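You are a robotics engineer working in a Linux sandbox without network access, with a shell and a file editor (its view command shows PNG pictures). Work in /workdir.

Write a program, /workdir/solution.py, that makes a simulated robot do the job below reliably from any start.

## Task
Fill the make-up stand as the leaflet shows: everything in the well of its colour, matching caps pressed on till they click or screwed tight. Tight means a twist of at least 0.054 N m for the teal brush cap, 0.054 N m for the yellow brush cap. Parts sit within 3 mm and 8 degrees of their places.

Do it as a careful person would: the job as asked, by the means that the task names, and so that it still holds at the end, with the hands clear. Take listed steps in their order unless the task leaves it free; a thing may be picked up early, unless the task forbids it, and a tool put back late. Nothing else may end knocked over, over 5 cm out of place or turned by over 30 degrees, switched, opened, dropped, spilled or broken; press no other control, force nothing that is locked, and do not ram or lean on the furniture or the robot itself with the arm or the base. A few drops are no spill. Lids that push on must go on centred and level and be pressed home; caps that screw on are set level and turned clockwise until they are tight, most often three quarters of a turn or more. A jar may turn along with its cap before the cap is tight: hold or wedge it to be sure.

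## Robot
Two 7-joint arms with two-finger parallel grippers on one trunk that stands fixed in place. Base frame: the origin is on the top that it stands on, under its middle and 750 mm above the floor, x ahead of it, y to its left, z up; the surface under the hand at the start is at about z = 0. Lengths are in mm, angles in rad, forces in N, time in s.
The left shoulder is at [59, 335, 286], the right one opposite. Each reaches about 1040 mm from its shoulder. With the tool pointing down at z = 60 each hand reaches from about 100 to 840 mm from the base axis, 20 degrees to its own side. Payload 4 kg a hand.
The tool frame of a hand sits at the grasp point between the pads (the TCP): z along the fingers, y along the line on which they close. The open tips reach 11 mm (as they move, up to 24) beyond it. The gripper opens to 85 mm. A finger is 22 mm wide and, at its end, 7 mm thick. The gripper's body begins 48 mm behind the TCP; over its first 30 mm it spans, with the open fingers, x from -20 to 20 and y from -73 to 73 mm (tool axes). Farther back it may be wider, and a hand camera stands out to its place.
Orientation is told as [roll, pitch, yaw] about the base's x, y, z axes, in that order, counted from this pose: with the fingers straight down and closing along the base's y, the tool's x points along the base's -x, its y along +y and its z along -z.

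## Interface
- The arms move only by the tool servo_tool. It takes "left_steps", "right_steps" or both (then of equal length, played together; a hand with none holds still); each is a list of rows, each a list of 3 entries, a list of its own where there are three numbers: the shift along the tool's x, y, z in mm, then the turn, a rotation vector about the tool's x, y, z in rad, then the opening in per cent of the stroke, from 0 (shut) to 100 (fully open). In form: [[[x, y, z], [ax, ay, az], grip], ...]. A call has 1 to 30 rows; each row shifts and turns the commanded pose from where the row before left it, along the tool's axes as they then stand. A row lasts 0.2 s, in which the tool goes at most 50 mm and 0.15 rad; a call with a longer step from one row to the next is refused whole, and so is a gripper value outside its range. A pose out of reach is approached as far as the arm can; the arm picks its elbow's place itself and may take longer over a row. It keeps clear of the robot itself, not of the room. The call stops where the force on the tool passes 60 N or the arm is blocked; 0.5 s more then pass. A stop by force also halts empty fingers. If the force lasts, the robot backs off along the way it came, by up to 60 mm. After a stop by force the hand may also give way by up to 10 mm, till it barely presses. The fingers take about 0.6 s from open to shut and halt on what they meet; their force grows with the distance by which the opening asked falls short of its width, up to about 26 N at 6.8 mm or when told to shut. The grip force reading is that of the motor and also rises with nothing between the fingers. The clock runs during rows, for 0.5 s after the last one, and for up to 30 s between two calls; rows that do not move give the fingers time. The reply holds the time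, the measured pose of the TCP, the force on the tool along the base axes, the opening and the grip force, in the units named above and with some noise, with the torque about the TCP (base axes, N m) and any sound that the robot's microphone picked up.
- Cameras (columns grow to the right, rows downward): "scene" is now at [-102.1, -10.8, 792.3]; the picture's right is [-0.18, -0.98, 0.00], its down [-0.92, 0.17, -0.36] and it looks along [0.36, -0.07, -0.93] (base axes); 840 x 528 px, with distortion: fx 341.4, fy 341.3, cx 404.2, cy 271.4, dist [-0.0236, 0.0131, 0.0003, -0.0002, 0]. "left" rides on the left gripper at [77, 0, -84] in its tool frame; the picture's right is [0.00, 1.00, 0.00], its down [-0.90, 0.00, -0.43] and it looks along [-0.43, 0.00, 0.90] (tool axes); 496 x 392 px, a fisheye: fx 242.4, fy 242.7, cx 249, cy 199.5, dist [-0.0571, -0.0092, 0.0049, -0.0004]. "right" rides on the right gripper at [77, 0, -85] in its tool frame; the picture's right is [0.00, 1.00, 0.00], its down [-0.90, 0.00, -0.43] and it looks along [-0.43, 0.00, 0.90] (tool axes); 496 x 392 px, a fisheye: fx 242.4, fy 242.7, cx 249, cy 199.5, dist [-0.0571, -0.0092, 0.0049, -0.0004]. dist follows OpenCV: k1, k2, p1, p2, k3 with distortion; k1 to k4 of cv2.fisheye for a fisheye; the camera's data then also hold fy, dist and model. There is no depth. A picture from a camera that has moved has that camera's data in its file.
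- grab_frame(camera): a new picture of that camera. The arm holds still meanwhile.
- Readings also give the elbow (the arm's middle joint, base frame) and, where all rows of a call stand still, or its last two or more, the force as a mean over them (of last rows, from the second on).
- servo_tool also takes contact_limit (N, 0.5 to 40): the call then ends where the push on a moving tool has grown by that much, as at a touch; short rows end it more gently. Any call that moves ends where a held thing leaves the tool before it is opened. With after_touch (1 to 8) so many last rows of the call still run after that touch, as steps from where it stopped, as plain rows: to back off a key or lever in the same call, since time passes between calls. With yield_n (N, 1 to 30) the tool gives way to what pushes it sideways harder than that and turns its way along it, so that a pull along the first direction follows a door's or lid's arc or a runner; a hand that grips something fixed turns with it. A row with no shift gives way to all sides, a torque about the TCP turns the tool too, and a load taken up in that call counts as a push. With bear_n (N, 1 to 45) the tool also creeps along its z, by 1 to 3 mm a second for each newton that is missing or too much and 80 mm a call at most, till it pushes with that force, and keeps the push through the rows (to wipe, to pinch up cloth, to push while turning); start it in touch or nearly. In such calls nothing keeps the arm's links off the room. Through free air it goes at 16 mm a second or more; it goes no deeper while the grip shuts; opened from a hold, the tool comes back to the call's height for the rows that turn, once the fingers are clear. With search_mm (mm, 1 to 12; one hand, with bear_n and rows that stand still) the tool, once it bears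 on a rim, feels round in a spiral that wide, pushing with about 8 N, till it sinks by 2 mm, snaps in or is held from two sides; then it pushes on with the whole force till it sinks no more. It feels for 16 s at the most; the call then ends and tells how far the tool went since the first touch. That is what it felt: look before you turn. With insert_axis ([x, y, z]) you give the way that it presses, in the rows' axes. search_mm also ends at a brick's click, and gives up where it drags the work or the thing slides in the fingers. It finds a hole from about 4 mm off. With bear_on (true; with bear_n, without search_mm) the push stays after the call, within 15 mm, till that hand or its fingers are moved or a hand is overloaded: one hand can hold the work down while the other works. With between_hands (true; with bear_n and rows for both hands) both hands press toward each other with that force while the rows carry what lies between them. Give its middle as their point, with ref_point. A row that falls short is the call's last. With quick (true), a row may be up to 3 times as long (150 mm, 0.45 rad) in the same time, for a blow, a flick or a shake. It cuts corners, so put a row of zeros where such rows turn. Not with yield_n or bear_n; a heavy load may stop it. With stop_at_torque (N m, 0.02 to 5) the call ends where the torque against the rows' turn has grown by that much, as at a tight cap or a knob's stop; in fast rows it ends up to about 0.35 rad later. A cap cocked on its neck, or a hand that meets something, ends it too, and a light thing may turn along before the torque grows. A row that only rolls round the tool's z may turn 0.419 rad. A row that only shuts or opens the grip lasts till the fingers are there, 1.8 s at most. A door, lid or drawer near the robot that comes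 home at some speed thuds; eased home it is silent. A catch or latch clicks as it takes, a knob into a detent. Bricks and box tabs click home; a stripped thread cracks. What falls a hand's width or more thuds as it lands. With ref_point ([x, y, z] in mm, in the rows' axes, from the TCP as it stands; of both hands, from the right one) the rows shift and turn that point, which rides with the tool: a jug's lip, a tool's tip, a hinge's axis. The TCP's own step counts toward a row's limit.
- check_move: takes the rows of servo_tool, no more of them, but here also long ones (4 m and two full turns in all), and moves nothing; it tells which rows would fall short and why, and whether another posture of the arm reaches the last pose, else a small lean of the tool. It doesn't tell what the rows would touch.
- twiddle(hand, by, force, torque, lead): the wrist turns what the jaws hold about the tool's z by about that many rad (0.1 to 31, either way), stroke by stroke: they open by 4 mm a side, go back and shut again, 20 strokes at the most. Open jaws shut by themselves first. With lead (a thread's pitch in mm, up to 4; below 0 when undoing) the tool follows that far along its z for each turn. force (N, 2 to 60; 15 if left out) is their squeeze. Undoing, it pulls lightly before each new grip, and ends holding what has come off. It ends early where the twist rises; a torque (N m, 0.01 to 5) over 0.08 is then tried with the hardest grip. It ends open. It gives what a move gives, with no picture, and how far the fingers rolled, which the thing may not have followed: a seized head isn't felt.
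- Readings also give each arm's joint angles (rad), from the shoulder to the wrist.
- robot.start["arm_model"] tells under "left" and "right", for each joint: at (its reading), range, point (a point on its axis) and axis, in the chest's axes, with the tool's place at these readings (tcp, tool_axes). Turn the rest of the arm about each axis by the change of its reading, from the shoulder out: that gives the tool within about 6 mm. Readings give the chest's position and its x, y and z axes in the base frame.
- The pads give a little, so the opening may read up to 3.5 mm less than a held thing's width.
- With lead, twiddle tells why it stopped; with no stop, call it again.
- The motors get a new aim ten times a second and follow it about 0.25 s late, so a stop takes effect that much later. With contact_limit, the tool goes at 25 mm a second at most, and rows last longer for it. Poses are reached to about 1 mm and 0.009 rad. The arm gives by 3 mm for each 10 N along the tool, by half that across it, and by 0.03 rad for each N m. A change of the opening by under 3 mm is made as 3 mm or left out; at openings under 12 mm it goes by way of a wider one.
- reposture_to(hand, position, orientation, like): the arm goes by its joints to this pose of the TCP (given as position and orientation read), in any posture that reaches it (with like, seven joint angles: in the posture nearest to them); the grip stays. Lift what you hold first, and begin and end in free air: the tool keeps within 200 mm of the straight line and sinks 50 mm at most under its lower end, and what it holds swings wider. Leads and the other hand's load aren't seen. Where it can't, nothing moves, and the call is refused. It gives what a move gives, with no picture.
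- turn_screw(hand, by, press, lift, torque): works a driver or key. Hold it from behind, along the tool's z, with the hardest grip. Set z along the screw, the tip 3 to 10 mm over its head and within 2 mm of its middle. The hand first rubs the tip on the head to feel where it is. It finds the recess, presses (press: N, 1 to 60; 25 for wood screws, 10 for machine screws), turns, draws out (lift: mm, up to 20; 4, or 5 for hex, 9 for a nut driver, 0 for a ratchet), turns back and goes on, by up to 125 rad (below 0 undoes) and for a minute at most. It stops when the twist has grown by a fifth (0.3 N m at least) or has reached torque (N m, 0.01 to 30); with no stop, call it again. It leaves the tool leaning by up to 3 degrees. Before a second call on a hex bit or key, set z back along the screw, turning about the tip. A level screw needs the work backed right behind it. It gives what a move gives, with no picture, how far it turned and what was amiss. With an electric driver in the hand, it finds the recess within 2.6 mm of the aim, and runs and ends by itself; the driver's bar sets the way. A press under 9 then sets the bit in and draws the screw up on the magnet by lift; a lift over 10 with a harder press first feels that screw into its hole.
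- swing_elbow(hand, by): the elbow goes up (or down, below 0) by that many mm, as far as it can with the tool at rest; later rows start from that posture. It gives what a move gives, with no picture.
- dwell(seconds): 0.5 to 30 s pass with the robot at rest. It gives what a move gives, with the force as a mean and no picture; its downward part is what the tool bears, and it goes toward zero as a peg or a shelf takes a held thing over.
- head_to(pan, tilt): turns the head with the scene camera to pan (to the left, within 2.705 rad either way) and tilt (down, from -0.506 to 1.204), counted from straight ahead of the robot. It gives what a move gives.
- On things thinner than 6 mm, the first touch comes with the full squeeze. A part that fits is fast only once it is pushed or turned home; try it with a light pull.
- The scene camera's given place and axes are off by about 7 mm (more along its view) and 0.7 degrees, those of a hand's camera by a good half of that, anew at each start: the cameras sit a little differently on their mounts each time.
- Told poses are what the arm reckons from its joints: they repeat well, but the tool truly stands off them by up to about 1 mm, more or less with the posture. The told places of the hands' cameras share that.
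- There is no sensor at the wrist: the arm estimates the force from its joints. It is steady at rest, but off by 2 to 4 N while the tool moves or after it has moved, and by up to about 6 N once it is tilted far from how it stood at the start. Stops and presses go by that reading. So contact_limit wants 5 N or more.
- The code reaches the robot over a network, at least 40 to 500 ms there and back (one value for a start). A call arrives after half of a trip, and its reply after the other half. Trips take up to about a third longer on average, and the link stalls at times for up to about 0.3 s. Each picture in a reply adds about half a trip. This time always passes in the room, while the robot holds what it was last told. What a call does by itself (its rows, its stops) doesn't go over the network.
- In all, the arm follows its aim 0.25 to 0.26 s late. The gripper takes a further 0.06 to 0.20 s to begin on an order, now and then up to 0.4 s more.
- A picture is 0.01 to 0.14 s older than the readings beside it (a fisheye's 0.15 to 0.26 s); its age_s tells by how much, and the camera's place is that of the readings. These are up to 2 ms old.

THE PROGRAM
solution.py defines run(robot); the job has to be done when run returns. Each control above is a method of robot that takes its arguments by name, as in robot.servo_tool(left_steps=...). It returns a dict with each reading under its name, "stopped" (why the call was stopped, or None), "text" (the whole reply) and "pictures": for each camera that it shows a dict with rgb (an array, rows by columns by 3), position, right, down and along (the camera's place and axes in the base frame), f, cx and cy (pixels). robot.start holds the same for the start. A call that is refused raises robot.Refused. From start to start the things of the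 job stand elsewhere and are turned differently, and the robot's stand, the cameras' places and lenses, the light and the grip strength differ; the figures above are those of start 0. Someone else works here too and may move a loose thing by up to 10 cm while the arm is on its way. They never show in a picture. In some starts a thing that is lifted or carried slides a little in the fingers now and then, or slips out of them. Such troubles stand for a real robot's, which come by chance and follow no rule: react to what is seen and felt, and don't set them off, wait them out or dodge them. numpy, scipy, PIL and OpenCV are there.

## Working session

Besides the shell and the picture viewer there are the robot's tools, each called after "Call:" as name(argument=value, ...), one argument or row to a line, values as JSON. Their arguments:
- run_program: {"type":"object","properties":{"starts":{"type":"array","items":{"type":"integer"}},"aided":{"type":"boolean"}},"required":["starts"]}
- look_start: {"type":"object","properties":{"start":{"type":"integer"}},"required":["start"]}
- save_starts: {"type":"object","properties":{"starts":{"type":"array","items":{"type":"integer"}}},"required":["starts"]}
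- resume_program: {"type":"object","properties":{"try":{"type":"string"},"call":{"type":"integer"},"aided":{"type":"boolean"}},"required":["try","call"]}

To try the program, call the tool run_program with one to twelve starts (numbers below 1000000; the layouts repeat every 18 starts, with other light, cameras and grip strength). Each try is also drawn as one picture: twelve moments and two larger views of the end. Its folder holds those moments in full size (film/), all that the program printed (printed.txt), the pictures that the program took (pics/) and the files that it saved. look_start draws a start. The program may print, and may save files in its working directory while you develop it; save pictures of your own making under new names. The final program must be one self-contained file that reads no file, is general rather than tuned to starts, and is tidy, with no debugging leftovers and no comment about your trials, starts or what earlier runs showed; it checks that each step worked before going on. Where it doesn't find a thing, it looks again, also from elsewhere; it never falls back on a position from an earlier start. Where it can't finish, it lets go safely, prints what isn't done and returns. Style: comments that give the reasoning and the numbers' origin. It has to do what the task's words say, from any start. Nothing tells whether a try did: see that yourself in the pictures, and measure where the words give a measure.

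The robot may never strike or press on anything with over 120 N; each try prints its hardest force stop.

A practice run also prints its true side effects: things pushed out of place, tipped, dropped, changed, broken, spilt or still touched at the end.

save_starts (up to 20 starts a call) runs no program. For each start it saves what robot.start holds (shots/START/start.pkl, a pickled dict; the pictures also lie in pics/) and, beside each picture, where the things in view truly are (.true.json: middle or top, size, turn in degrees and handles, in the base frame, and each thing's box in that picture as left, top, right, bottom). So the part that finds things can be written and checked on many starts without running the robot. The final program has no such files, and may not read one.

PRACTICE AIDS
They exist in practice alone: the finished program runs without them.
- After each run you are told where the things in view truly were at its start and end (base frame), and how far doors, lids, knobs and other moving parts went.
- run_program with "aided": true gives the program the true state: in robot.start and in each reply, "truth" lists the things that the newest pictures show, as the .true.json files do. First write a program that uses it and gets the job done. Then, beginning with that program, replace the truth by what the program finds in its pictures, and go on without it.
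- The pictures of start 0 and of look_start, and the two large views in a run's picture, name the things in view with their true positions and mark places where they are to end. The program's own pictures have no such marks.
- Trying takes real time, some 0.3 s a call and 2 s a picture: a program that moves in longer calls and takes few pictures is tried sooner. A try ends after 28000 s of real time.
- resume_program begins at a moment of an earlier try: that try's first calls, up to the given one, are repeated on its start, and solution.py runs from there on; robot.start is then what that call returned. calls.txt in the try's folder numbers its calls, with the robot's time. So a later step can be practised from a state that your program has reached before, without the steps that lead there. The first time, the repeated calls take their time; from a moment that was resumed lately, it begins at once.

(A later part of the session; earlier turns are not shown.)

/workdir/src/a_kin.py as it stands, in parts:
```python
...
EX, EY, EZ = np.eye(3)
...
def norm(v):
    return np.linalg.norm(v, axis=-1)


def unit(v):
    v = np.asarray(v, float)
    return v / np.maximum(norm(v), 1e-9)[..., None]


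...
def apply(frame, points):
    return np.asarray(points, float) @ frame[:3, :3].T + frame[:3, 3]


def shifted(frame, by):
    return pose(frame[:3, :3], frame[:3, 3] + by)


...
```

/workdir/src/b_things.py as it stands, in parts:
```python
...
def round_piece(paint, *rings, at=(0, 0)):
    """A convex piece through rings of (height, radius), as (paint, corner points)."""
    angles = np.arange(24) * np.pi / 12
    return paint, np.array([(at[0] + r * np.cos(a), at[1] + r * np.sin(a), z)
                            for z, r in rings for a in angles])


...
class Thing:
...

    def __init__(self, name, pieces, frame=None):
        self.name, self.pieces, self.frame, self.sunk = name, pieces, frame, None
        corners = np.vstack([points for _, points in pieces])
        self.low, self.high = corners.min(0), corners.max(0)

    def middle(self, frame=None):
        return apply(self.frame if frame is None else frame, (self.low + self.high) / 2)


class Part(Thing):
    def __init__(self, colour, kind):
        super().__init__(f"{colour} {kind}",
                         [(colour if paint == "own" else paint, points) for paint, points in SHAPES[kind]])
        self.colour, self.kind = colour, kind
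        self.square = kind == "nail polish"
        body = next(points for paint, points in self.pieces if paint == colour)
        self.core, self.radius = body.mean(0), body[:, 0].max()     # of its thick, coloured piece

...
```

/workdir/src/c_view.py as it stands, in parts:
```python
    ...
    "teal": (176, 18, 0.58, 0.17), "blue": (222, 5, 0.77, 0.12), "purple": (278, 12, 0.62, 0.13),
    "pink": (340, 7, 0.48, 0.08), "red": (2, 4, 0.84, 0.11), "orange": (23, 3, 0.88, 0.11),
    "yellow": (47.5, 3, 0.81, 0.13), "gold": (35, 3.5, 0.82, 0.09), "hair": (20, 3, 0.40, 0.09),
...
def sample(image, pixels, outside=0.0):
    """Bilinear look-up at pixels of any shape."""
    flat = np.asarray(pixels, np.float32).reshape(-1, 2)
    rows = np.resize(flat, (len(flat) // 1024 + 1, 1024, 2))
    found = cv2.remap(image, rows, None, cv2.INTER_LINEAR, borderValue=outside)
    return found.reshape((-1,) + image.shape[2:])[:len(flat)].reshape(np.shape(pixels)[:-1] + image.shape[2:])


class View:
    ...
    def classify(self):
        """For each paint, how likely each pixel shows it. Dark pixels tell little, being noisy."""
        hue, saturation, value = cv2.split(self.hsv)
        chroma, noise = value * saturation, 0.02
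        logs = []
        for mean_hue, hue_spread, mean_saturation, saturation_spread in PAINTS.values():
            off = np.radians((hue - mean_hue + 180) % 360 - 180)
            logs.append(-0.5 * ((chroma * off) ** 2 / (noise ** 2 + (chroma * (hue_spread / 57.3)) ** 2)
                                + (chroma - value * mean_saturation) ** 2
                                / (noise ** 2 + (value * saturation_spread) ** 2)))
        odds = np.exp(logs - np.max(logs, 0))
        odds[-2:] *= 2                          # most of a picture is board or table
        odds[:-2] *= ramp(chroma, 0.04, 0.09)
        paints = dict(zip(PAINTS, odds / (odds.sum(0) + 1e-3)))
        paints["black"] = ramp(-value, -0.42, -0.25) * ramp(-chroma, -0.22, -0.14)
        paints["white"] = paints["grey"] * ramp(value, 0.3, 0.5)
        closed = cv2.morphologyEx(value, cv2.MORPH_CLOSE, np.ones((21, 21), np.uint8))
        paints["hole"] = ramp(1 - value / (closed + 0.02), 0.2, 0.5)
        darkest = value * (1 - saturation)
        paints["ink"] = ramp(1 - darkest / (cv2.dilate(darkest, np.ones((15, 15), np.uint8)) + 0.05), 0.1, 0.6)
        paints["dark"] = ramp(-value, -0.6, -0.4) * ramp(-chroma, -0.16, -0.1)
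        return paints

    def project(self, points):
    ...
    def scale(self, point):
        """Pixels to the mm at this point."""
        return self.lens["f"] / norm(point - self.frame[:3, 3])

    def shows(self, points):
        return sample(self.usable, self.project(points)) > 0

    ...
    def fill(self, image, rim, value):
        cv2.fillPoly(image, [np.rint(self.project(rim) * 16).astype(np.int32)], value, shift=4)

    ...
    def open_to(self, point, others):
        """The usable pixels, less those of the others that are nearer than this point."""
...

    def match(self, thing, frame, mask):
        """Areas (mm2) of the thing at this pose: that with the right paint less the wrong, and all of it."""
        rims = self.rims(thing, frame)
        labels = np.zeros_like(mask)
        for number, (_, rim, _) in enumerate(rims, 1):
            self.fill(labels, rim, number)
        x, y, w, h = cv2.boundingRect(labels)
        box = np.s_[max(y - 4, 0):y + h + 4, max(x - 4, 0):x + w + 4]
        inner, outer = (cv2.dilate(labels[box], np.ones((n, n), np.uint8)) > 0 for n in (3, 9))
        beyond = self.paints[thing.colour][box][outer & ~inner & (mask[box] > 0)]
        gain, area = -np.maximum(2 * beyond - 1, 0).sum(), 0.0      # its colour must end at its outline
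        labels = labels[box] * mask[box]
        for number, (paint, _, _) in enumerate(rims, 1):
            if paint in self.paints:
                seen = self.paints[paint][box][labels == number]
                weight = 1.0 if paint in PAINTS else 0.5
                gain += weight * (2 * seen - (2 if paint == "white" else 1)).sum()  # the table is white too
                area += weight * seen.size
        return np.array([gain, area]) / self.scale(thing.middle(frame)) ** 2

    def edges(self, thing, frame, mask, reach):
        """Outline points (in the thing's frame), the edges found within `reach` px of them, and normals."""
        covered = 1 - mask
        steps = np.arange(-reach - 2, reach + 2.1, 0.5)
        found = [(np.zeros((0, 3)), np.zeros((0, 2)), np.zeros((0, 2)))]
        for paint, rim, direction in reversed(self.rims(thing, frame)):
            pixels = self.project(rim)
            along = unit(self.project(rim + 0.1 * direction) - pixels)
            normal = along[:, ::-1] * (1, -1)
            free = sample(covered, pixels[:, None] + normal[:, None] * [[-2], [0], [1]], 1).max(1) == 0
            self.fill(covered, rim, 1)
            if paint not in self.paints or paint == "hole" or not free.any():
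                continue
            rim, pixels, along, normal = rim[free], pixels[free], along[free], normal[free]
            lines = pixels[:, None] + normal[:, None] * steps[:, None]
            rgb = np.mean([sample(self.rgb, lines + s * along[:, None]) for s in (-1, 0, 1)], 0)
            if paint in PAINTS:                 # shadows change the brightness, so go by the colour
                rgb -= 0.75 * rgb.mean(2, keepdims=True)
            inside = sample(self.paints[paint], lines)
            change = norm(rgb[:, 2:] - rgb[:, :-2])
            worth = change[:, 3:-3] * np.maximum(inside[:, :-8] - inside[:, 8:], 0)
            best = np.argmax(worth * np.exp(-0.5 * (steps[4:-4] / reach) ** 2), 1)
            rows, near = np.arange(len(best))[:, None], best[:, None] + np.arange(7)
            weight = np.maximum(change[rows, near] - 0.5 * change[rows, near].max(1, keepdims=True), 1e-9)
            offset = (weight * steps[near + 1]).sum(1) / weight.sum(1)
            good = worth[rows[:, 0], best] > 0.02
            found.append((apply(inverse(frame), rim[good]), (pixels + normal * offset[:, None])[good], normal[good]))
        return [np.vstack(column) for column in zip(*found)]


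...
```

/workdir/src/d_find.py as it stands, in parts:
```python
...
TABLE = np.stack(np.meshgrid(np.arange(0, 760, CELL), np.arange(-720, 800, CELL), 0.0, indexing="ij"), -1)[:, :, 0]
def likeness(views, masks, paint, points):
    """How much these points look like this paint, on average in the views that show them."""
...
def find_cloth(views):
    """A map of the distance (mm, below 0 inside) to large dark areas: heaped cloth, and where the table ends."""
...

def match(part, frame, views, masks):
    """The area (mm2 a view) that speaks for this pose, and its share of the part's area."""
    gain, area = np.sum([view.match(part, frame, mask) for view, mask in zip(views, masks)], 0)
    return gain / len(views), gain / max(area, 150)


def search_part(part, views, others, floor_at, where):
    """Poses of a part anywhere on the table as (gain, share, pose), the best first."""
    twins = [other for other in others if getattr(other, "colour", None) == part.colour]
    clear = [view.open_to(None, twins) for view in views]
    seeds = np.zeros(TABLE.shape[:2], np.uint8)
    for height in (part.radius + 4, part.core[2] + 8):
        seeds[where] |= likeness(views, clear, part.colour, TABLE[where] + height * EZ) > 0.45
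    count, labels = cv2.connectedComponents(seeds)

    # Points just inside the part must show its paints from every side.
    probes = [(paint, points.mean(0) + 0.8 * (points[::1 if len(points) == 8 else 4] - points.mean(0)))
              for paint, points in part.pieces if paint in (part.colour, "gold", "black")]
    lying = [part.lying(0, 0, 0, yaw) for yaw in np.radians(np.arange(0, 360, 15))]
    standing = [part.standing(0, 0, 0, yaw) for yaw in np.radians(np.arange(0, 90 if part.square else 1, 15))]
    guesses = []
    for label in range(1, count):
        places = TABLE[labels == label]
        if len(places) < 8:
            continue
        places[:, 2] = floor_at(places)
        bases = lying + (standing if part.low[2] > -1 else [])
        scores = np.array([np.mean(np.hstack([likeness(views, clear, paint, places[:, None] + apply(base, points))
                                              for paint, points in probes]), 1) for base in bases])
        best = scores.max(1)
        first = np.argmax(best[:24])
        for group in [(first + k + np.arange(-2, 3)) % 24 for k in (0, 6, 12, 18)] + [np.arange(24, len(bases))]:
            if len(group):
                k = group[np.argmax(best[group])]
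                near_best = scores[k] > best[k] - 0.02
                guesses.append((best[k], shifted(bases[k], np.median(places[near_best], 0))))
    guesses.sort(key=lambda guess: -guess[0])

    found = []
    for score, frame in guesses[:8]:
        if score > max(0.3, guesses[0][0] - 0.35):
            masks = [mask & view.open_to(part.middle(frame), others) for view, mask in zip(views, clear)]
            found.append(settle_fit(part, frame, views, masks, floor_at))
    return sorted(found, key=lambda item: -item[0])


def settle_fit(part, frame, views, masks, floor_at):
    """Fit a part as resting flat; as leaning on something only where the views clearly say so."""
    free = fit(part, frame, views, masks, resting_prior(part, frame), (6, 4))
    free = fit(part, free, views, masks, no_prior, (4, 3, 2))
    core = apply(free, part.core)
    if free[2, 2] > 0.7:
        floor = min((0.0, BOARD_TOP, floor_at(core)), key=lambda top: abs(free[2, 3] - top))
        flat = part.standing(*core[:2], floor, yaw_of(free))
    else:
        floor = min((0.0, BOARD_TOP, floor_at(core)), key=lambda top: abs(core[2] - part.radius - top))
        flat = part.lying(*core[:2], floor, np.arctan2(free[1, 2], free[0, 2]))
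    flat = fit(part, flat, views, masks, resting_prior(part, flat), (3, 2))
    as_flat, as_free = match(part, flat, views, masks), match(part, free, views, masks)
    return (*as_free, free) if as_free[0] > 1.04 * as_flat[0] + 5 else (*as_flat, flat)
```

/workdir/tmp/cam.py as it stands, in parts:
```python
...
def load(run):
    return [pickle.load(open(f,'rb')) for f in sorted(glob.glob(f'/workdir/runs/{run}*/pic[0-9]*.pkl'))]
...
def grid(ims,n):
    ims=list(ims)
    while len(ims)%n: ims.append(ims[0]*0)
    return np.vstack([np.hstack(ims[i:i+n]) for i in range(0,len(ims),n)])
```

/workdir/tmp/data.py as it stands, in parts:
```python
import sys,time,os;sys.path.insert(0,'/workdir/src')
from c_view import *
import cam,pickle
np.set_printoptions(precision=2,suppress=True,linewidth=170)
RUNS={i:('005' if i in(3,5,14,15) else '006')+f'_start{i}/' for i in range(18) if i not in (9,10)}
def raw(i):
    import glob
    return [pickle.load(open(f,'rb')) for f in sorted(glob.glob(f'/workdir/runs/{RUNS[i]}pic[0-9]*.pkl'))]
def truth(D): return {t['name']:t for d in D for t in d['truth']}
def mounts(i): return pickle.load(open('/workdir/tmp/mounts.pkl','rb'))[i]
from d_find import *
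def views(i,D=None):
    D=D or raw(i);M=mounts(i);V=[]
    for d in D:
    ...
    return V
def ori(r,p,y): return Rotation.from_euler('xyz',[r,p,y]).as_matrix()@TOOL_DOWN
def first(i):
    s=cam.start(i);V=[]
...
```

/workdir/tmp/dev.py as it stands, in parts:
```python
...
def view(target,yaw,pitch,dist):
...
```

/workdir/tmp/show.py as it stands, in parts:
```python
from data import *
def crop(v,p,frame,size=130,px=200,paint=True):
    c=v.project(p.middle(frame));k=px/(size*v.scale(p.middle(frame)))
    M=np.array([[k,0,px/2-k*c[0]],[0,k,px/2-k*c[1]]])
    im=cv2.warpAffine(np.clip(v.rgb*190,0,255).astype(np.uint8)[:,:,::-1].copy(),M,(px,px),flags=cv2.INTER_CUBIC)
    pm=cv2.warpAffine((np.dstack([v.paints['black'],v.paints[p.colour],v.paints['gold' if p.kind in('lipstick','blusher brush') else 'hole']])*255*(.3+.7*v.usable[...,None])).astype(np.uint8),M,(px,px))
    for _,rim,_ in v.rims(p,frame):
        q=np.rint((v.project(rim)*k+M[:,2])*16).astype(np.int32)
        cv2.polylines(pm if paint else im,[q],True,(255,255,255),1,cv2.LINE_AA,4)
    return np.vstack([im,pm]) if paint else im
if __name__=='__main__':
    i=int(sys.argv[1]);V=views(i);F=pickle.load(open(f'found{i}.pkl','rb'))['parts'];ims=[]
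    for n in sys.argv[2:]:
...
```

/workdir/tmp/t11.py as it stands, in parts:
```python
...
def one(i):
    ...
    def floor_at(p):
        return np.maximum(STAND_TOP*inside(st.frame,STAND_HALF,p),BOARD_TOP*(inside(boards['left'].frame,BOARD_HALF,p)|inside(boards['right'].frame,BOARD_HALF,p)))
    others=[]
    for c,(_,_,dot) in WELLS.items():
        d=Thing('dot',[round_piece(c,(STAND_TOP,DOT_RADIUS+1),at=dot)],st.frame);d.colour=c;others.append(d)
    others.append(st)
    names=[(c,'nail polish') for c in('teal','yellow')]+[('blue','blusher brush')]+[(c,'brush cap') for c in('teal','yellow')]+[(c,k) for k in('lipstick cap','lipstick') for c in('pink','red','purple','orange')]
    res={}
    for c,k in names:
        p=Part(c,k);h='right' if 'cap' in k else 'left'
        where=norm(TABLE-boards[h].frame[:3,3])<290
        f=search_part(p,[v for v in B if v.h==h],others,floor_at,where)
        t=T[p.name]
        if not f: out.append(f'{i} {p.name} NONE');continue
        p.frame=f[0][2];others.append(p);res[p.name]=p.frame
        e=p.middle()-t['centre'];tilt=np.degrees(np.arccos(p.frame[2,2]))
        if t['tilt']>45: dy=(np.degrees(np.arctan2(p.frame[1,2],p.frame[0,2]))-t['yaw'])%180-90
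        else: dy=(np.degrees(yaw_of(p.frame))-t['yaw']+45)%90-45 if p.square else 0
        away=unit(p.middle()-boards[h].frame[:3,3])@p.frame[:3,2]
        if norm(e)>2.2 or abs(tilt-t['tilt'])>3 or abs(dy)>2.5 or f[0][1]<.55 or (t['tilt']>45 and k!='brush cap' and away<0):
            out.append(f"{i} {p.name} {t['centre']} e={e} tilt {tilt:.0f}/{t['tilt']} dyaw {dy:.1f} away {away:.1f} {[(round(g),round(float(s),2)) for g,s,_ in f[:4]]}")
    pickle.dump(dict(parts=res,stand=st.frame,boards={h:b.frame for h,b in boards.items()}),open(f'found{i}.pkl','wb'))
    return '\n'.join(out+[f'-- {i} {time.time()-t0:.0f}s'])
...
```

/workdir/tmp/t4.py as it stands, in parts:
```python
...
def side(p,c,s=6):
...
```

```bash
cd /workdir; python3 - <<'E'
s=open('src/d_find.py').read()
old=s[s.index("def search_part"):s.index("def settle_fit")]
new='''def search_part(part, views, others, floor_at, where):
    """Poses of a part anywhere on the table as (gain, share, pose), the best first."""
    twins = [other for other in others if other.colour == part.colour]
    clear = [view.open_to(None, twins) for view in views]
    seeds = np.zeros(TABLE.shape[:2], np.uint8)
    floor = TABLE[where] + floor_at(TABLE[where])[:, None] * EZ
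    for height in (part.radius, part.core[2], 0.55 * part.high[2]):
        seeds[where] |= likeness(views, clear, part.colour, floor + height * EZ) > 0.4
    count, labels = cv2.connectedComponents(seeds)

    # Points just inside the part's thick pieces must show their paints from every side.
    probes = [(paint, points.mean(0) + 0.8 * (points[::7] - points.mean(0)))
              for paint, points in part.pieces if paint not in ("white", "hole") and points[:, 0].max() > 5]
    lying = [part.lying(0, 0, 0, yaw) for yaw in np.radians(np.arange(0, 360, 15))]
    standing = [part.standing(0, 0, 0, yaw) for yaw in np.radians(np.arange(0, 90 if part.square else 1, 15))]
    guesses = []
    for label in range(1, count):
        places = floor[labels[where] == label]
        if len(places) < 6:
            continue
        scores = np.array([np.mean(np.hstack([likeness(views, clear, paint, places[:, None] + apply(base, points))
                                              for paint, points in probes]), 1) for base in lying + standing])
        best = scores.max(1)
        first = np.argmax(best[:24])
        for group in [(first + k + np.arange(-2, 3)) % 24 for k in (0, 6, 12, 18)] + [np.arange(24, len(best))]:
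            k = group[np.argmax(best[group])]
            guesses.append((best[k], shifted((lying + standing)[k], np.median(places[scores[k] > best[k] - 0.01], 0))))
    guesses.sort(key=lambda guess: -guess[0])

    found = []
    for score, frame in guesses[:10]:
        if score > max(0.25, guesses[0][0] - 0.4):
            masks = [mask & view.open_to(part.middle(frame), others) for view, mask in zip(views, clear)]
            found.append(settle_fit(part, frame, views, masks, floor_at))
    return sorted(found, key=lambda item: -item[0])


'''
s=s.replace(old,new);open('src/d_find.py','w').write(s)
s=open('src/b_things.py').read()
s=s.replace('''    def __init__(self, name, pieces, frame=None):
        self.name, self.pieces, self.frame, self.sunk = name, pieces, frame, None''','''    def __init__(self, name, pieces, frame=None, colour=None):
        self.name, self.pieces, self.frame, self.colour, self.sunk = name, pieces, frame, colour, None''')
open('src/b_things.py','w').write(s)
s=open('tmp/t11.py').read()
s=s.replace("p=Part(c,k);h=","p=Part(c,k);p.sunk=24 if c=='blue' else None;h=").replace("f[0][1]<.55","f[0][1]<.3").replace("norm(e)>2.2","norm(e)>3.5")
open('tmp/t11.py','w').write(s)
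E
cd tmp; export OMP_NUM_THREADS=1 OPENBLAS_NUM_THREADS=1; timeout 560 python3 t11.py
```

```text
0 yellow nail polish [159.0, 267.0, 14.0] e=[-2.23  1.2  -2.86] tilt 83/90 dyaw 0.6 away 1.0 [(379, 0.27), (223, 0.16), (151, 0.1), (143, 0.09)]
0 blue blusher brush [385.0, 210.0, 65.0] e=[ 0.17  0.2  -1.03] tilt 1/0 dyaw 0.0 away 0.6 [(22, 0.05)]
0 pink lipstick [288.0, 329.0, 44.0] e=[-0.58  0.2  -0.01] tilt 0/0 dyaw 0.0 away 0.4 [(107, 0.18), (-354, -0.47)]
0 red lipstick [357.0, 170.0, 44.0] e=[-0.05 -0.14 -2.13] tilt 1/0 dyaw 0.0 away 0.4 [(41, 0.08), (-361, -0.54)]
0 purple lipstick [360.0, 325.0, 44.0] e=[-0.54  0.07 -0.07] tilt 0/0 dyaw 0.0 away 0.4 [(-20, -0.06)]
0 orange lipstick [156.0, 186.0, 9.0] e=[-1.85 -0.44 -2.74] tilt 91/90 dyaw 0.9 away 0.9 [(-135, -0.16), (-294, -0.54)]
-- 0 4s
1 blue blusher brush [385.0, 160.0, 65.0] e=[-0.93  0.3  -0.01] tilt 0/0 dyaw 0.0 away 0.6 [(0, -0.0)]
1 yellow brush cap [328.0, -254.0, 18.0] e=[12.69 16.77  0.11] tilt 92/92 dyaw -1.1 away -0.9 [(560, 0.66), (551, 0.65), (547, 0.65), (530, 0.65)]
1 pink lipstick [235.0, 128.0, 44.0] e=[-0.95  0.22  0.35] tilt 1/0 dyaw 0.0 away 0.4 [(-156, -0.28), (-215, -0.38)]
1 red lipstick [275.0, 132.0, 44.0] e=[-0.98  0.53 -0.06] tilt 0/0 dyaw 0.0 away 0.5 [(-32, -0.05)]
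1 purple lipstick NONE
-- 1 5s
2 teal nail polish [136.0, 185.0, 25.0] e=[-2.54  0.82 -6.58] tilt 8/0 dyaw -1.1 away -0.0 [(428, 0.4), (337, 0.25), (281, 0.21), (153, 0.1)]
2 blue blusher brush [385.0, 210.0, 65.0] e=[ 0.08  0.53 -0.18] tilt 0/0 dyaw 0.0 away 0.6 [(30, 0.08)]
2 teal brush cap [337.0, -375.0, 10.0] e=[-0.1   0.15  0.14] tilt 92/92 dyaw -4.5 away -0.2 [(521, 0.75), (483, 0.67), (143, 0.42)]
2 red lipstick cap [442.0, -310.0, 10.0] e=[-1.93 -1.26 -1.56] tilt 94/90 dyaw -0.9 away 0.9 [(460, 0.51), (454, 0.5), (433, 0.46), (171, 0.21)]
2 pink lipstick [403.0, 377.0, 9.0] e=[0.3  0.13 0.52] tilt 90/90 dyaw -0.6 away 0.8 [(126, 0.22), (126, 0.22), (126, 0.22), (-107, -0.22)]
2 purple lipstick [183.0, 170.0, 36.0] e=[ 0.24 -0.26 -2.39] tilt 0/0 dyaw 0.0 away 0.2 [(-68, -0.11)]
-- 2 4s
3 teal nail polish [157.0, 232.0, 14.0] e=[-2.12 -0.28 -1.27] tilt 86/90 dyaw 1.4 away 1.0 [(322, 0.22), (186, 0.13), (163, 0.13), (154, 0.1)]
3 blue blusher brush [385.0, 160.0, 65.0] e=[-1.34 -0.01 -0.03] tilt 0/0 dyaw 0.0 away 0.6 [(28, 0.09)]
3 red lipstick cap [299.0, -442.0, 10.0] e=[-0.15 -1.29 -1.39] tilt 91/90 dyaw 0.4 away 1.0 [(83, 0.09), (35, 0.03), (-107, -0.12), (-311, -0.33)]
3 pink lipstick [184.0, 135.0, 36.0] e=[-0.85  0.47 -0.08] tilt 0/0 dyaw 0.0 away 0.3 [(10, 0.02), (-506, -0.51)]
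3 red lipstick [292.0, 277.0, 44.0] e=[-1.24  0.2  -0.02] tilt 0/0 dyaw 0.0 away 0.4 [(81, 0.16), (-430, -0.53)]
3 purple lipstick [382.0, 257.0, 44.0] e=[-1.28  0.34 -0.3 ] tilt 0/0 dyaw 0.0 away 0.4 [(-54, -0.15)]
-- 3 5s
4 yellow nail polish [242.0, 246.0, 33.0] e=[-0.05  0.02 -0.21] tilt 0/0 dyaw 0.2 away 0.4 [(161, 0.15), (-267, -0.19), (-279, -0.19), (-311, -0.21)]
4 blue blusher brush [385.0, 210.0, 65.0] e=[-0.57  0.1  -0.16] tilt 0/0 dyaw 0.0 away 0.6 [(44, 0.07)]
4 teal brush cap [221.0, -332.0, 18.0] e=[-20.95   8.84  -2.94] tilt 83/92 dyaw 2.5 away -0.6 [(510, 0.6), (499, 0.62), (471, 0.55), (322, 0.58)]
4 pink lipstick cap [442.0, -350.0, 10.0] e=[ 0.39  1.68 -1.72] tilt 74/90 dyaw -1.4 away -0.8 [(330, 0.72), (312, 0.66), (257, 0.69), (-341, -0.42)]
4 pink lipstick [272.0, 201.0, 44.0] e=[-0.07  0.06 -0.06] tilt 0/0 dyaw 0.0 away 0.6 [(61, 0.11)]
4 red lipstick [285.0, 387.0, 9.0] e=[0.14 0.69 0.41] tilt 90/90 dyaw 0.2 away 1.0 [(209, 0.24), (-171, -0.2), (-486, -0.67)]
4 purple lipstick [395.0, 293.0, 44.0] e=[-0.05  0.16 -0.17] tilt 0/0 dyaw 0.0 away 0.4 [(59, 0.11)]
4 orange lipstick [159.0, 284.0, 9.0] e=[-0.33 -0.17  0.47] tilt 90/90 dyaw 0.7 away 0.9 [(89, 0.1), (-335, -0.43), (-441, -0.69)]
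-- 4 4s
5 teal nail polish [303.0, 316.0, 33.0] e=[ 1.41  0.66 -3.53] tilt 4/0 dyaw 0.3 away 0.5 [(478, 0.48), (102, 0.07), (62, 0.04), (30, 0.02)]
5 yellow nail polish [300.0, 429.0, 14.0] e=[ 0.99  0.61 -0.15] tilt 90/90 dyaw -89.9 away 1.0 [(665, 0.7), (546, 0.59), (403, 0.48), (389, 0.35)]
5 blue blusher brush [335.0, 260.0, 65.0] e=[ 1.78 -0.48 -4.58] tilt 1/0 dyaw 0.0 away 0.6 [(116, 0.32)]
5 pink lipstick cap [177.0, -262.0, 30.0] e=[-0.75 -1.84 -3.07] tilt 1/0 dyaw 0.0 away 0.3 [(415, 0.59), (242, 0.34), (-10, -0.01), (-95, -0.1)]
5 red lipstick cap [124.0, -152.0, 10.0] e=[-0.17 -0.19 -3.85] tilt 93/90 dyaw -0.7 away 0.9 [(412, 0.45), (370, 0.4), (369, 0.39), (90, 0.1)]
5 pink lipstick [152.0, 210.0, 44.0] e=[-0.8  -2.48 -7.67] tilt 0/0 dyaw 0.0 away 0.3 [(64, 0.11), (-153, -0.75), (-431, -0.46)]
5 red lipstick [223.0, 321.0, 44.0] e=[ 0.26 -0.09 -3.53] tilt 1/0 dyaw 0.0 away 0.6 [(-45, -0.1)]
5 purple lipstick [212.0, 439.0, 9.0] e=[-1.06  1.96 -4.5 ] tilt 91/90 dyaw 0.6 away 1.0 [(187, 0.21), (-227, -0.27), (-411, -0.6)]
5 orange lipstick [173.0, 385.0, 44.0] e=[-1.04  1.48 -7.58] tilt 0/0 dyaw 0.0 away 0.3 [(161, 0.26), (-394, -0.42)]
-- 5 6s
6 teal nail polish [267.0, 223.0, 33.0] e=[-1.86 -0.99 -0.31] tilt 0/0 dyaw 0.6 away 0.6 [(47, 0.04), (-299, -0.21), (-341, -0.25), (-363, -0.25)]
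6 blue blusher brush [385.0, 210.0, 65.0] e=[-2.21 -0.43  0.01] tilt 0/0 dyaw 0.0 away 0.6 [(11, 0.02)]
6 teal brush cap [384.0, -387.0, 12.0] e=[ -0.87 -22.9    6.21] tilt 92/67 dyaw 3.6 away -0.9 [(467, 0.89), (434, 0.8), (405, 0.77), (55, 0.11)]
6 purple lipstick cap [412.0, -283.0, 30.0] e=[-0.03 -2.14 -3.4 ] tilt 2/0 dyaw 0.0 away 0.2 [(375, 0.56), (15, 0.02), (-6, -0.01), (-313, -0.32)]
6 pink lipstick [414.0, 339.0, 44.0] e=[-2.    1.24 -0.05] tilt 0/0 dyaw 0.0 away 0.3 [(71, 0.18), (-126, -0.3), (-219, -0.46), (-273, -0.54)]
6 red lipstick [346.0, 271.0, 44.0] e=[-1.98 -0.01 -0.61] tilt 1/0 dyaw 0.0 away 0.7 [(73, 0.14), (-348, -0.42)]
6 purple lipstick [343.0, 335.0, 44.0] e=[-2.21  0.72 -0.03] tilt 0/0 dyaw 0.0 away 0.4 [(-43, -0.13), (-44, -0.13)]
6 orange lipstick [228.0, 336.0, 44.0] e=[-2.62 -0.38 -0.21] tilt 0/0 dyaw 0.0 away 0.3 [(160, 0.24), (-248, -0.25), (-384, -0.41)]
-- 6 5s
7 teal nail polish [204.0, 234.0, 33.0] e=[ 0.11  0.16 -0.19] tilt 0/0 dyaw 0.6 away 0.3 [(-21, -0.02), (-346, -0.24), (-388, -0.27), (-405, -0.28)]
7 blue blusher brush [385.0, 210.0, 65.0] e=[ 0.23  0.41 -0.16] tilt 0/0 dyaw 0.0 away 0.6 [(14, 0.03)]
7 yellow brush cap [221.0, -170.0, 18.0] e=[-0.89  0.38 -0.06] tilt 92/92 dyaw -5.9 away -1.0 [(657, 0.78), (521, 0.66), (483, 0.65)]
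7 pink lipstick [357.0, 256.0, 44.0] e=[-0.1  -0.41  0.14] tilt 0/0 dyaw 0.0 away 0.7 [(110, 0.22)]
7 red lipstick [164.0, 324.0, 9.0] e=[-0.22  0.23  0.42] tilt 90/90 dyaw 0.3 away 0.9 [(175, 0.2), (-196, -0.22), (-378, -0.66)]
7 purple lipstick [370.0, 332.0, 44.0] e=[ 0.19 -0.55  0.02] tilt 0/0 dyaw 0.0 away 0.4 [(-33, -0.1)]
-- 7 4s
8 teal nail polish [206.0, 336.0, 33.0] e=[-2.82  2.13 -3.7 ] tilt 11/0 dyaw 1.6 away 0.1 [(267, 0.27), (30, 0.03), (-161, -0.12), (-191, -0.13)]
8 blue blusher brush [385.0, 260.0, 65.0] e=[-0.32  0.36 -0.38] tilt 0/0 dyaw 0.0 away 0.6 [(31, 0.06)]
8 teal brush cap [357.0, -114.0, 18.0] e=[20.69 -5.1  -3.51] tilt 83/92 dyaw -0.4 away -0.3 [(526, 0.73), (525, 0.73), (504, 0.69), (327, 0.58)]
8 yellow brush cap [192.0, -217.0, 16.0] e=[-0.5   0.11 -2.09] tilt 107/105 dyaw -19.1 away 0.8 [(184, 0.25), (142, 0.26), (120, 0.15), (18, 0.02)]
8 purple lipstick cap [205.0, -291.0, 30.0] e=[-1.5   0.14 -3.38] tilt 3/0 dyaw 0.0 away 0.2 [(287, 0.4), (-90, -0.09), (-119, -0.12), (-201, -0.21)]
8 pink lipstick [287.0, 217.0, 44.0] e=[-0.35 -0.09 -1.91] tilt 1/0 dyaw 0.0 away 0.5 [(52, 0.09), (-417, -0.46)]
8 red lipstick [335.0, 255.0, 44.0] e=[-0.37  0.23 -1.32] tilt 0/0 dyaw 0.0 away 0.7 [(68, 0.13), (-580, -0.58)]
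8 purple lipstick [280.0, 281.0, 44.0] e=[-0.69  0.23 -1.01] tilt 0/0 dyaw 0.0 away 0.8 [(-56, -0.11)]
8 orange lipstick [204.0, 217.0, 44.0] e=[-0.06  0.3  -0.36] tilt 0/0 dyaw 0.0 away 0.3 [(109, 0.19), (-150, -0.17)]
-- 8 4s
11 blue blusher brush [385.0, 210.0, 65.0] e=[ 0.   -0.12 -0.01] tilt 0/0 dyaw 0.0 away 0.6 [(-28, -0.06)]
11 pink lipstick [255.0, 383.0, 9.0] e=[-0.01  0.63  0.29] tilt 90/90 dyaw -0.1 away 0.9 [(248, 0.28), (-212, -0.25), (-289, -0.51)]
11 red lipstick [346.0, 325.0, 44.0] e=[ 0.31  0.84 -0.09] tilt 0/0 dyaw 0.0 away 0.4 [(24, 0.07)]
11 purple lipstick [277.0, 263.0, 44.0] e=[ 0.38  0.57 -0.15] tilt 0/0 dyaw 0.0 away 0.7 [(-70, -0.14)]
11 orange lipstick [462.0, 320.0, 10.0] e=[-1.85  0.48  3.6 ] tilt 88/90 dyaw 0.3 away 0.9 [(149, 0.34), (-147, -0.47)]
-- 11 4s
12 blue blusher brush [385.0, 210.0, 65.0] e=[-0.5  -0.26 -0.12] tilt 0/0 dyaw 0.0 away 0.6 [(5, 0.01)]
12 yellow brush cap [196.0, -310.0, 17.0] e=[0.38 0.62 0.52] tilt 110/108 dyaw 5.1 away 0.8 [(333, 0.48), (298, 0.38), (294, 0.37), (121, 0.19)]
12 pink lipstick [327.0, 281.0, 44.0] e=[ 0.07 -0.4   0.04] tilt 0/0 dyaw 0.0 away 0.7 [(66, 0.18), (-297, -0.47)]
12 red lipstick [285.0, 281.0, 44.0] e=[ 0.18 -0.39  0.03] tilt 0/0 dyaw 0.0 away 0.7 [(-7, -0.02)]
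12 purple lipstick [158.0, 321.0, 9.0] e=[ 0.58 -0.7   0.3 ] tilt 90/90 dyaw 0.8 away 0.9 [(176, 0.2), (-112, -0.14), (-418, -0.66)]
-- 12 5s
13 teal nail polish [264.0, 162.0, 33.0] e=[-0.64  0.49 -0.46] tilt 0/0 dyaw 1.2 away 0.3 [(268, 0.25), (-5, -0.0), (-22, -0.02), (-94, -0.08)]
13 blue blusher brush [385.0, 210.0, 65.0] e=[-0.18 -0.   -0.81] tilt 2/0 dyaw 0.0 away 0.6 [(9, 0.02)]
13 teal brush cap [403.0, -397.0, 10.0] e=[-2.93 -2.33  0.51] tilt 92/92 dyaw -0.4 away 0.6 [(451, 0.84), (450, 0.83), (443, 0.79), (441, 0.78)]
13 red lipstick cap [341.0, -381.0, 10.0] e=[-2.48  0.59  4.41] tilt 91/90 dyaw -0.4 away 1.0 [(120, 0.18), (86, 0.12), (-52, -0.1)]
13 pink lipstick [411.0, 323.0, 44.0] e=[-0.64  2.31 -1.42] tilt 1/0 dyaw 0.0 away 0.3 [(85, 0.23), (-272, -0.49), (-375, -0.61), (-551, -0.68)]
13 red lipstick [337.0, 276.0, 44.0] e=[-0.82  1.09 -0.79] tilt 0/0 dyaw 0.0 away 0.7 [(18, 0.05), (-321, -0.44)]
-- 13 4s
14 teal nail polish [274.0, 228.0, 33.0] e=[-0.11  0.04 -0.12] tilt 0/0 dyaw 0.9 away 0.7 [(27, 0.03), (-308, -0.23), (-321, -0.22), (-534, -0.37)]
14 blue blusher brush [385.0, 210.0, 65.0] e=[-1.13  0.24  0.07] tilt 0/0 dyaw 0.0 away 0.6 [(-26, -0.06)]
14 teal brush cap [256.0, -137.0, 17.0] e=[ 1.4  -0.56 -1.14] tilt 56/55 dyaw -17.3 away 0.9 [(657, 0.78), (647, 0.77), (611, 0.73), (586, 0.69)]
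14 yellow brush cap [294.0, -377.0, 10.0] e=[ 0.42 -0.54  0.02] tilt 92/92 dyaw -6.5 away 0.7 [(354, 0.45), (345, 0.41), (182, 0.32), (-169, -0.21)]
14 red lipstick cap [272.0, -383.0, 10.0] e=[ 1.44 -0.56 -1.95] tilt 94/90 dyaw -1.5 away 0.9 [(52, 0.06), (44, 0.05), (14, 0.02), (-156, -0.19)]
14 pink lipstick [229.0, 237.0, 44.0] e=[-0.32 -0.06 -1.53] tilt 0/0 dyaw 0.0 away 0.5 [(-73, -0.13)]
14 red lipstick [349.0, 218.0, 44.0] e=[ 0.12 -0.16  0.04] tilt 0/0 dyaw 0.0 away 0.7 [(36, 0.08)]
14 purple lipstick [406.0, 303.0, 44.0] e=[ 0.12  0.3  -0.02] tilt 0/0 dyaw 0.0 away 0.4 [(26, 0.05), (-475, -0.71), (-555, -0.68)]
14 orange lipstick [204.0, 302.0, 44.0] e=[-0.2  -0.08 -0.37] tilt 0/0 dyaw 0.0 away 0.3 [(157, 0.24), (-235, -0.26)]
-- 14 4s
15 teal nail polish [234.0, 336.0, 14.0] e=[-1.22 -0.35 -0.35] tilt 90/90 dyaw 71.3 away 1.0 [(1059, 0.71), (851, 0.6), (744, 0.5), (739, 0.48)]
15 yellow nail polish [414.0, 213.0, 14.0] e=[-0.66 -0.42 -0.09] tilt 90/90 dyaw 89.2 away 1.0 [(494, 0.62), (415, 0.53), (371, 0.55), (325, 0.33)]
15 blue blusher brush [335.0, 160.0, 65.0] e=[-1.03 -0.11 -0.14] tilt 0/0 dyaw 0.0 away 0.6 [(24, 0.07)]
15 yellow brush cap [341.0, -382.0, 18.0] e=[ 0.66 -0.85  0.23] tilt 92/92 dyaw -6.8 away -0.8 [(420, 0.72), (351, 0.63), (204, 0.52), (-144, -0.26)]
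15 pink lipstick [104.0, 127.0, 9.0] e=[-1.16 -0.28  0.44] tilt 90/90 dyaw -0.2 away 1.0 [(129, 0.15), (-199, -0.35), (-209, -0.27), (-561, -0.58)]
15 red lipstick [158.0, 267.0, 44.0] e=[-0.76 -0.34 -0.09] tilt 0/0 dyaw 0.0 away 0.3 [(62, 0.1), (-319, -0.33)]
15 purple lipstick NONE
-- 15 4s
16 teal nail polish [238.0, 213.0, 33.0] e=[-0.37 -0.2  -0.3 ] tilt 0/0 dyaw -0.2 away 0.4 [(165, 0.16), (-269, -0.18), (-276, -0.19), (-329, -0.23)]
16 blue blusher brush [385.0, 210.0, 65.0] e=[-0.23 -0.05 -0.26] tilt 0/0 dyaw 0.0 away 0.6 [(39, 0.09)]
16 pink lipstick [157.0, 251.0, 9.0] e=[-0.   -0.02  0.38] tilt 90/90 dyaw 0.4 away 1.0 [(246, 0.27), (-196, -0.22), (-206, -0.77), (-275, -0.31)]
16 red lipstick [207.0, 166.0, 44.0] e=[-0.97 -0.45 -1.72] tilt 0/0 dyaw 0.0 away 0.3 [(14, 0.03), (-284, -0.33)]
16 purple lipstick [153.0, 281.0, 9.0] e=[-0.31 -0.26 -0.65] tilt 91/90 dyaw -0.3 away 1.0 [(226, 0.26), (207, 0.23), (-186, -0.2), (-356, -0.4)]
-- 16 7s
17 teal nail polish [249.0, 159.0, 33.0] e=[ 0.29  0.59 -0.18] tilt 0/0 dyaw -0.7 away 0.5 [(101, 0.09), (-293, -0.2), (-316, -0.22), (-329, -0.22)]
17 blue blusher brush [385.0, 110.0, 65.0] e=[ 0.12  0.48 -0.66] tilt 1/0 dyaw 0.0 away 0.6 [(1, 0.0)]
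17 pink lipstick cap [219.0, -373.0, 30.0] e=[-0.94  0.69 -3.44] tilt 1/0 dyaw 0.0 away 0.3 [(398, 0.57), (0, 0.0), (-94, -0.1), (-176, -0.18)]
17 red lipstick cap [164.0, -273.0, 10.0] e=[ 0.04  1.99 -3.6 ] tilt 91/90 dyaw -0.3 away 0.9 [(423, 0.47), (367, 0.38), (102, 0.12), (-368, -0.4)]
17 red lipstick [355.0, 154.0, 44.0] e=[ 0.14  0.23 -0.02] tilt 0/0 dyaw 0.0 away 0.7 [(74, 0.14)]
17 purple lipstick [333.0, 283.0, 9.0] e=[ 0.44 -0.29  0.47] tilt 92/90 dyaw -0.9 away 1.0 [(99, 0.13), (91, 0.12), (-253, -0.3), (-297, -0.67)]
-- 17 5s
```

```bash
cd /workdir/tmp; sed -i 's/size=130/size=100/' show.py; python3 show.py 7 'teal nail polish' 'red lipstick'; cp o.png o1.png; python3 show.py 14 'red lipstick cap' 'pink lipstick'; python3 -c "
import cv2,numpy as np;cv2.imwrite('o.png',np.vstack([cv2.imread('o1.png'),cv2.imread('o.png')]))"
```

```text
(no output)
```

View /workdir/tmp/o.png

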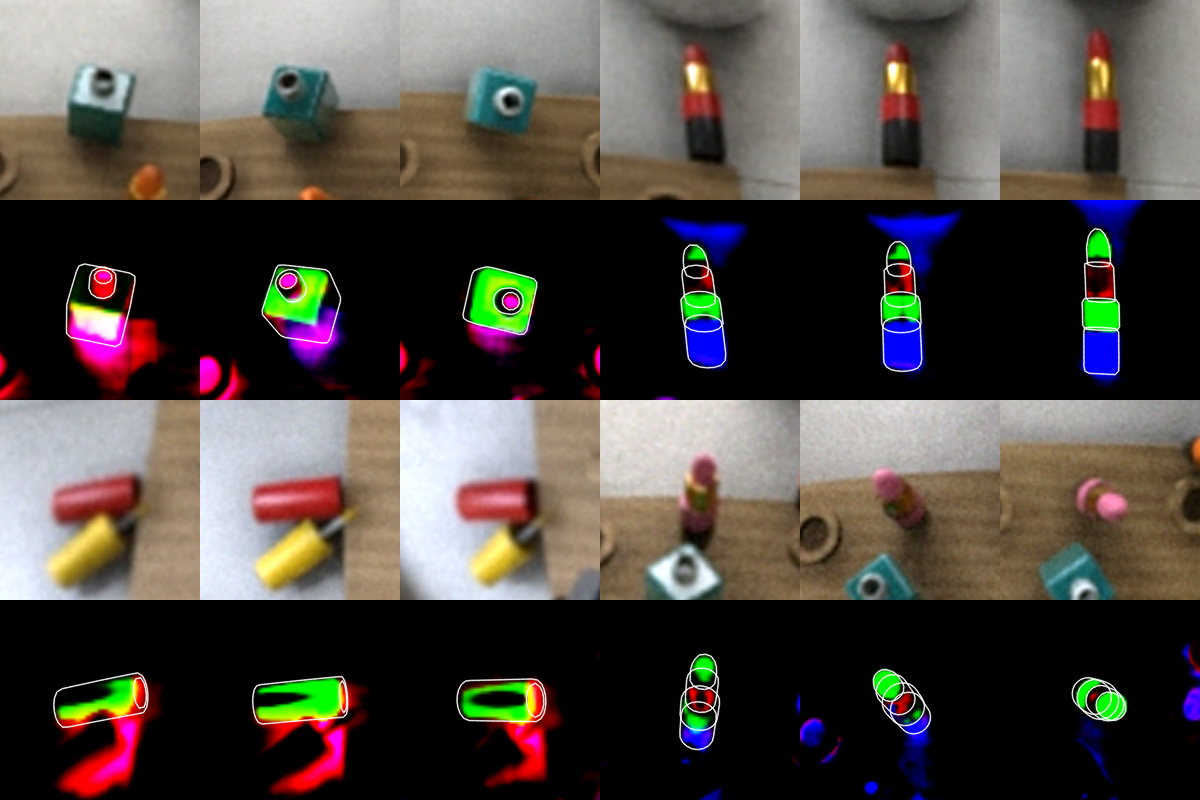

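```bash
cd /workdir; python3 - <<'E'
s=open('src/c_view.py').read()
s=s.replace('"pink": (340, 7, 0.48, 0.08), "red": (2, 4, 0.84, 0.11)','"pink": (339, 7, 0.46, 0.10), "red": (1, 4.5, 0.78, 0.17)')
s=s.replace('''        paints["black"] =''','''        paints["gold"] = paints["gold"] + paints["yellow"]      # its highlights
        paints["black"] =''')
old=s[s.index("    def match(self"):s.index("    def edges(self")]
new='''    def match(self, thing, frame, mask):
        """Areas (mm2) of the thing at this pose: that with the right paint, all of it, and its paint beyond it."""
        rims = self.rims(thing, frame)
        labels = np.zeros_like(mask)
        for number, (_, rim, _) in enumerate(rims, 1):
            self.fill(labels, rim, number)
        x, y, w, h = cv2.boundingRect(labels)
        box = np.s_[max(y - 4, 0):y + h + 4, max(x - 4, 0):x + w + 4]
        inner, outer = (cv2.dilate(labels[box], np.ones((n, n), np.uint8)) > 0 for n in (3, 9))
        areas = np.array([0, 0, self.paints[thing.colour][box][outer & ~inner & (mask[box] > 0)].sum()])
        labels = labels[box] * mask[box]
        for number, (paint, _, _) in enumerate(rims, 1):
            seen = self.paints[paint][box][labels == number]
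            right = seen.sum() * (0.3 if paint == "white" else 1)       # the table is white too
            areas[:2] += right, seen.size
        return areas / self.scale(thing.middle(frame)) ** 2

'''
s=s.replace(old,new);open('src/c_view.py','w').write(s)
s=open('src/d_find.py').read()
old=s[s.index("def match("):s.index("def search_part")]
new='''def match(part, frame, views, masks):
    """The area (mm2 a view) that speaks for this pose, and the share of the part that has the right paint.

    Wrong paint inside the outline counts little against it, as the glossy parts mirror the room.
    """
    right, area, beyond = np.sum([view.match(part, frame, mask) for view, mask in zip(views, masks)], 0)
    return (right - 0.4 * (area - right) - beyond) / len(views), (right - beyond) / max(area, 150)


'''
s=s.replace(old,new).replace("> 0.4\n","> 0.33\n");open('src/d_find.py','w').write(s)
s=open('tmp/t11.py').read()
s=s.replace("abs(tilt-t['tilt'])>3 or abs(dy)>2.5","abs(tilt-t['tilt'])>6").replace("norm(e)>3.5","norm(e)>5").replace("f[:4]","f[:2]")
open('tmp/t11.py','w').write(s)
E
cd tmp; export OMP_NUM_THREADS=1 OPENBLAS_NUM_THREADS=1; timeout 560 python3 t11.py | grep -v '^--'
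cat > t14.py <<'E'
from data import *
from show import crop
R=[];ims=[]
for i in RUNS:
    F=pickle.load(open(f'found{i}.pkl','rb'));V=None
    for n,f in F['parts'].items():
        if 'lipstick cap' in n and f[2,2]<.3:
            V=V or views(i);p=Part(*n.split(' ',1))
            away=unit(p.middle(f)-F['boards']['right'][:3,3])@f[:3,2]>0
            for v in V:
                for z,s in((0,-1),(44,1)):
                    c=apply(f,(0,0,z));ob=s*unit(v.frame[:3,3]-c)@f[:3,2]
                    if ob<.2 or not v.shows(c) or v.scale(c)<.6: continue
                    pts=apply(f,round_piece('',(z,4))[1])
                    up=unit(v.frame[:3,3]-c-f[:3,2]*((v.frame[:3,3]-c)@f[:3,2]))
                    body=apply(f,[(0,0,k) for k in range(8,38,3)])+10*up
                    a=np.median(sample(v.hsv,v.project(pts))[:,2]);b=np.median(sample(v.hsv,v.project(body))[:,2])
                    R.append(((z==0)==away,ob,a/b))
                    im=crop(v,p,f,70,100,True)[:100].copy();cv2.putText(im,f'{"M" if R[-1][0] else "C"}{a/b:.2f}',(0,12),0,.45,(0,0,0));ims.append((R[-1][0],ob,im))
for m in(1,0):print(m,' '.join(f'{o:.2f}:{r:.2f}' for k,o,r in sorted(R) if k==m))
ims.sort(key=lambda x:x[:2]);cv2.imwrite('o.png',cam.grid([x[2] for x in ims],14))
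E
python3 t14.py >/dev/null
```

```text
1 yellow brush cap [328.0, -254.0, 18.0] e=[12.69 16.77  0.11] tilt 92/92 dyaw -1.1 away -0.9 [(611, 0.78), (605, 0.77)]
1 pink lipstick [235.0, 128.0, 44.0] e=[-7.72 55.69  0.19] tilt 0/0 dyaw 0.0 away 0.5 [(42, 0.33), (5, 0.29)]
1 purple lipstick [228.0, 183.0, 44.0] e=[-9.71  2.05 -8.01] tilt 0/0 dyaw 0.0 away 0.4 [(-34, 0.23)]
5 blue blusher brush [335.0, 260.0, 65.0] e=[ 2.75 -0.25 -7.77] tilt 0/0 dyaw 0.0 away 0.6 [(185, 0.63)]
5 pink lipstick [152.0, 210.0, 44.0] e=[-0.78 -2.5  -7.67] tilt 0/0 dyaw 0.0 away 0.3 [(196, 0.51), (196, 0.51)]
5 orange lipstick [173.0, 385.0, 44.0] e=[-1.06  1.55 -7.59] tilt 0/0 dyaw 0.0 away 0.3 [(314, 0.61), (36, 0.3)]
6 teal brush cap [384.0, -387.0, 12.0] e=[ -0.87 -22.9    6.21] tilt 92/67 dyaw 3.6 away -0.9 [(479, 0.92), (456, 0.86)]
8 teal brush cap [357.0, -114.0, 18.0] e=[20.58 -5.57 -0.04] tilt 92/92 dyaw -1.4 away -0.4 [(571, 0.84), (570, 0.83)]
8 yellow brush cap [192.0, -217.0, 16.0] e=[-0.98 -0.77 -5.76] tilt 92/105 dyaw -22.1 away 0.8 [(355, 0.59), (326, 0.56)]
13 red lipstick cap [341.0, -381.0, 10.0] e=[-2.22  1.61  7.76] tilt 90/90 dyaw -0.5 away 1.0 [(396, 0.7), (384, 0.68)]
13 pink lipstick [411.0, 323.0, 44.0] e=[ 57.02 -44.47 -34.69] tilt 90/0 dyaw 0.0 away 1.0 [(395, 0.59), (152, 0.55)]
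16 yellow brush cap [207.0, -235.0, 18.0] e=[ 0.32 21.5  -1.44] tilt 85/92 dyaw -0.3 away -0.3 [(635, 0.81), (631, 0.81)]/workdir/tmp/t14.py:18: RuntimeWarning: divide by zero encountered in scalar divide
  R.append(((z==0)==away,ob,a/b))
/workdir/tmp/t14.py:19: RuntimeWarning: divide by zero encountered in scalar divide
  im=crop(v,p,f,70,100,True)[:100].copy();cv2.putText(im,f'{"M" if R[-1][0] else "C"}{a/b:.2f}',(0,12),0,.45,(0,0,0));ims.append((R[-1][0],ob,im))
```

View /workdir/tmp/o.png

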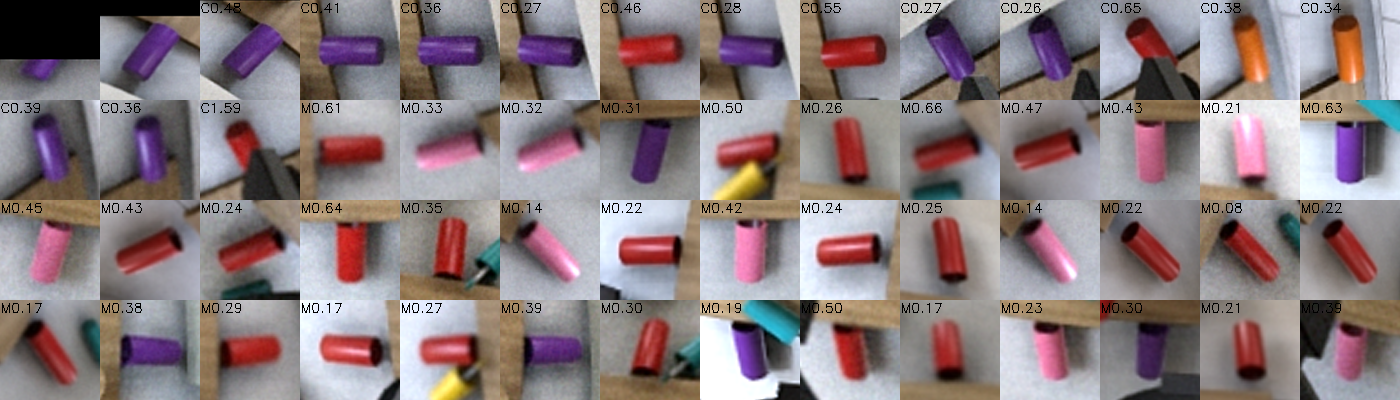

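```bash
cd /workdir/tmp; cat > t15.py <<'E'
from data import *
ims=[]
for i in (13,11):
    V=[v for v in views(i) if v.tag=='board'];F=pickle.load(open(f'found{i}.pkl','rb'));print(F['boards']['left'][:3,3])
    A=np.array([np.where(sample(v.usable,v.project(TABLE))[...,None]>0,sample(v.rgb,v.project(TABLE)),np.nan) for v in V])
    side=(TABLE[...,1]>0)[...,None]
    im=np.clip(np.nan_to_num(np.where(side,np.nanmedian(A[:3],0),np.nanmedian(A[3:],0)))*200,0,255).astype(np.uint8)
    c=find_cloth(V);im[abs(c)<3.5]=(255,0,0)
    im[::50,::2]=0;im[::2,40::50]=0
    ims.append(cv2.resize(im[::-1,::-1,::-1],None,fx=2.4,fy=2.4,interpolation=cv2.INTER_CUBIC))
cv2.imwrite('o.png',np.vstack(ims))
E
python3 t15.py 2>/dev/null
```

```text
[309.77 241.1   -0.97]
[310.77 240.63  -0.58]
```

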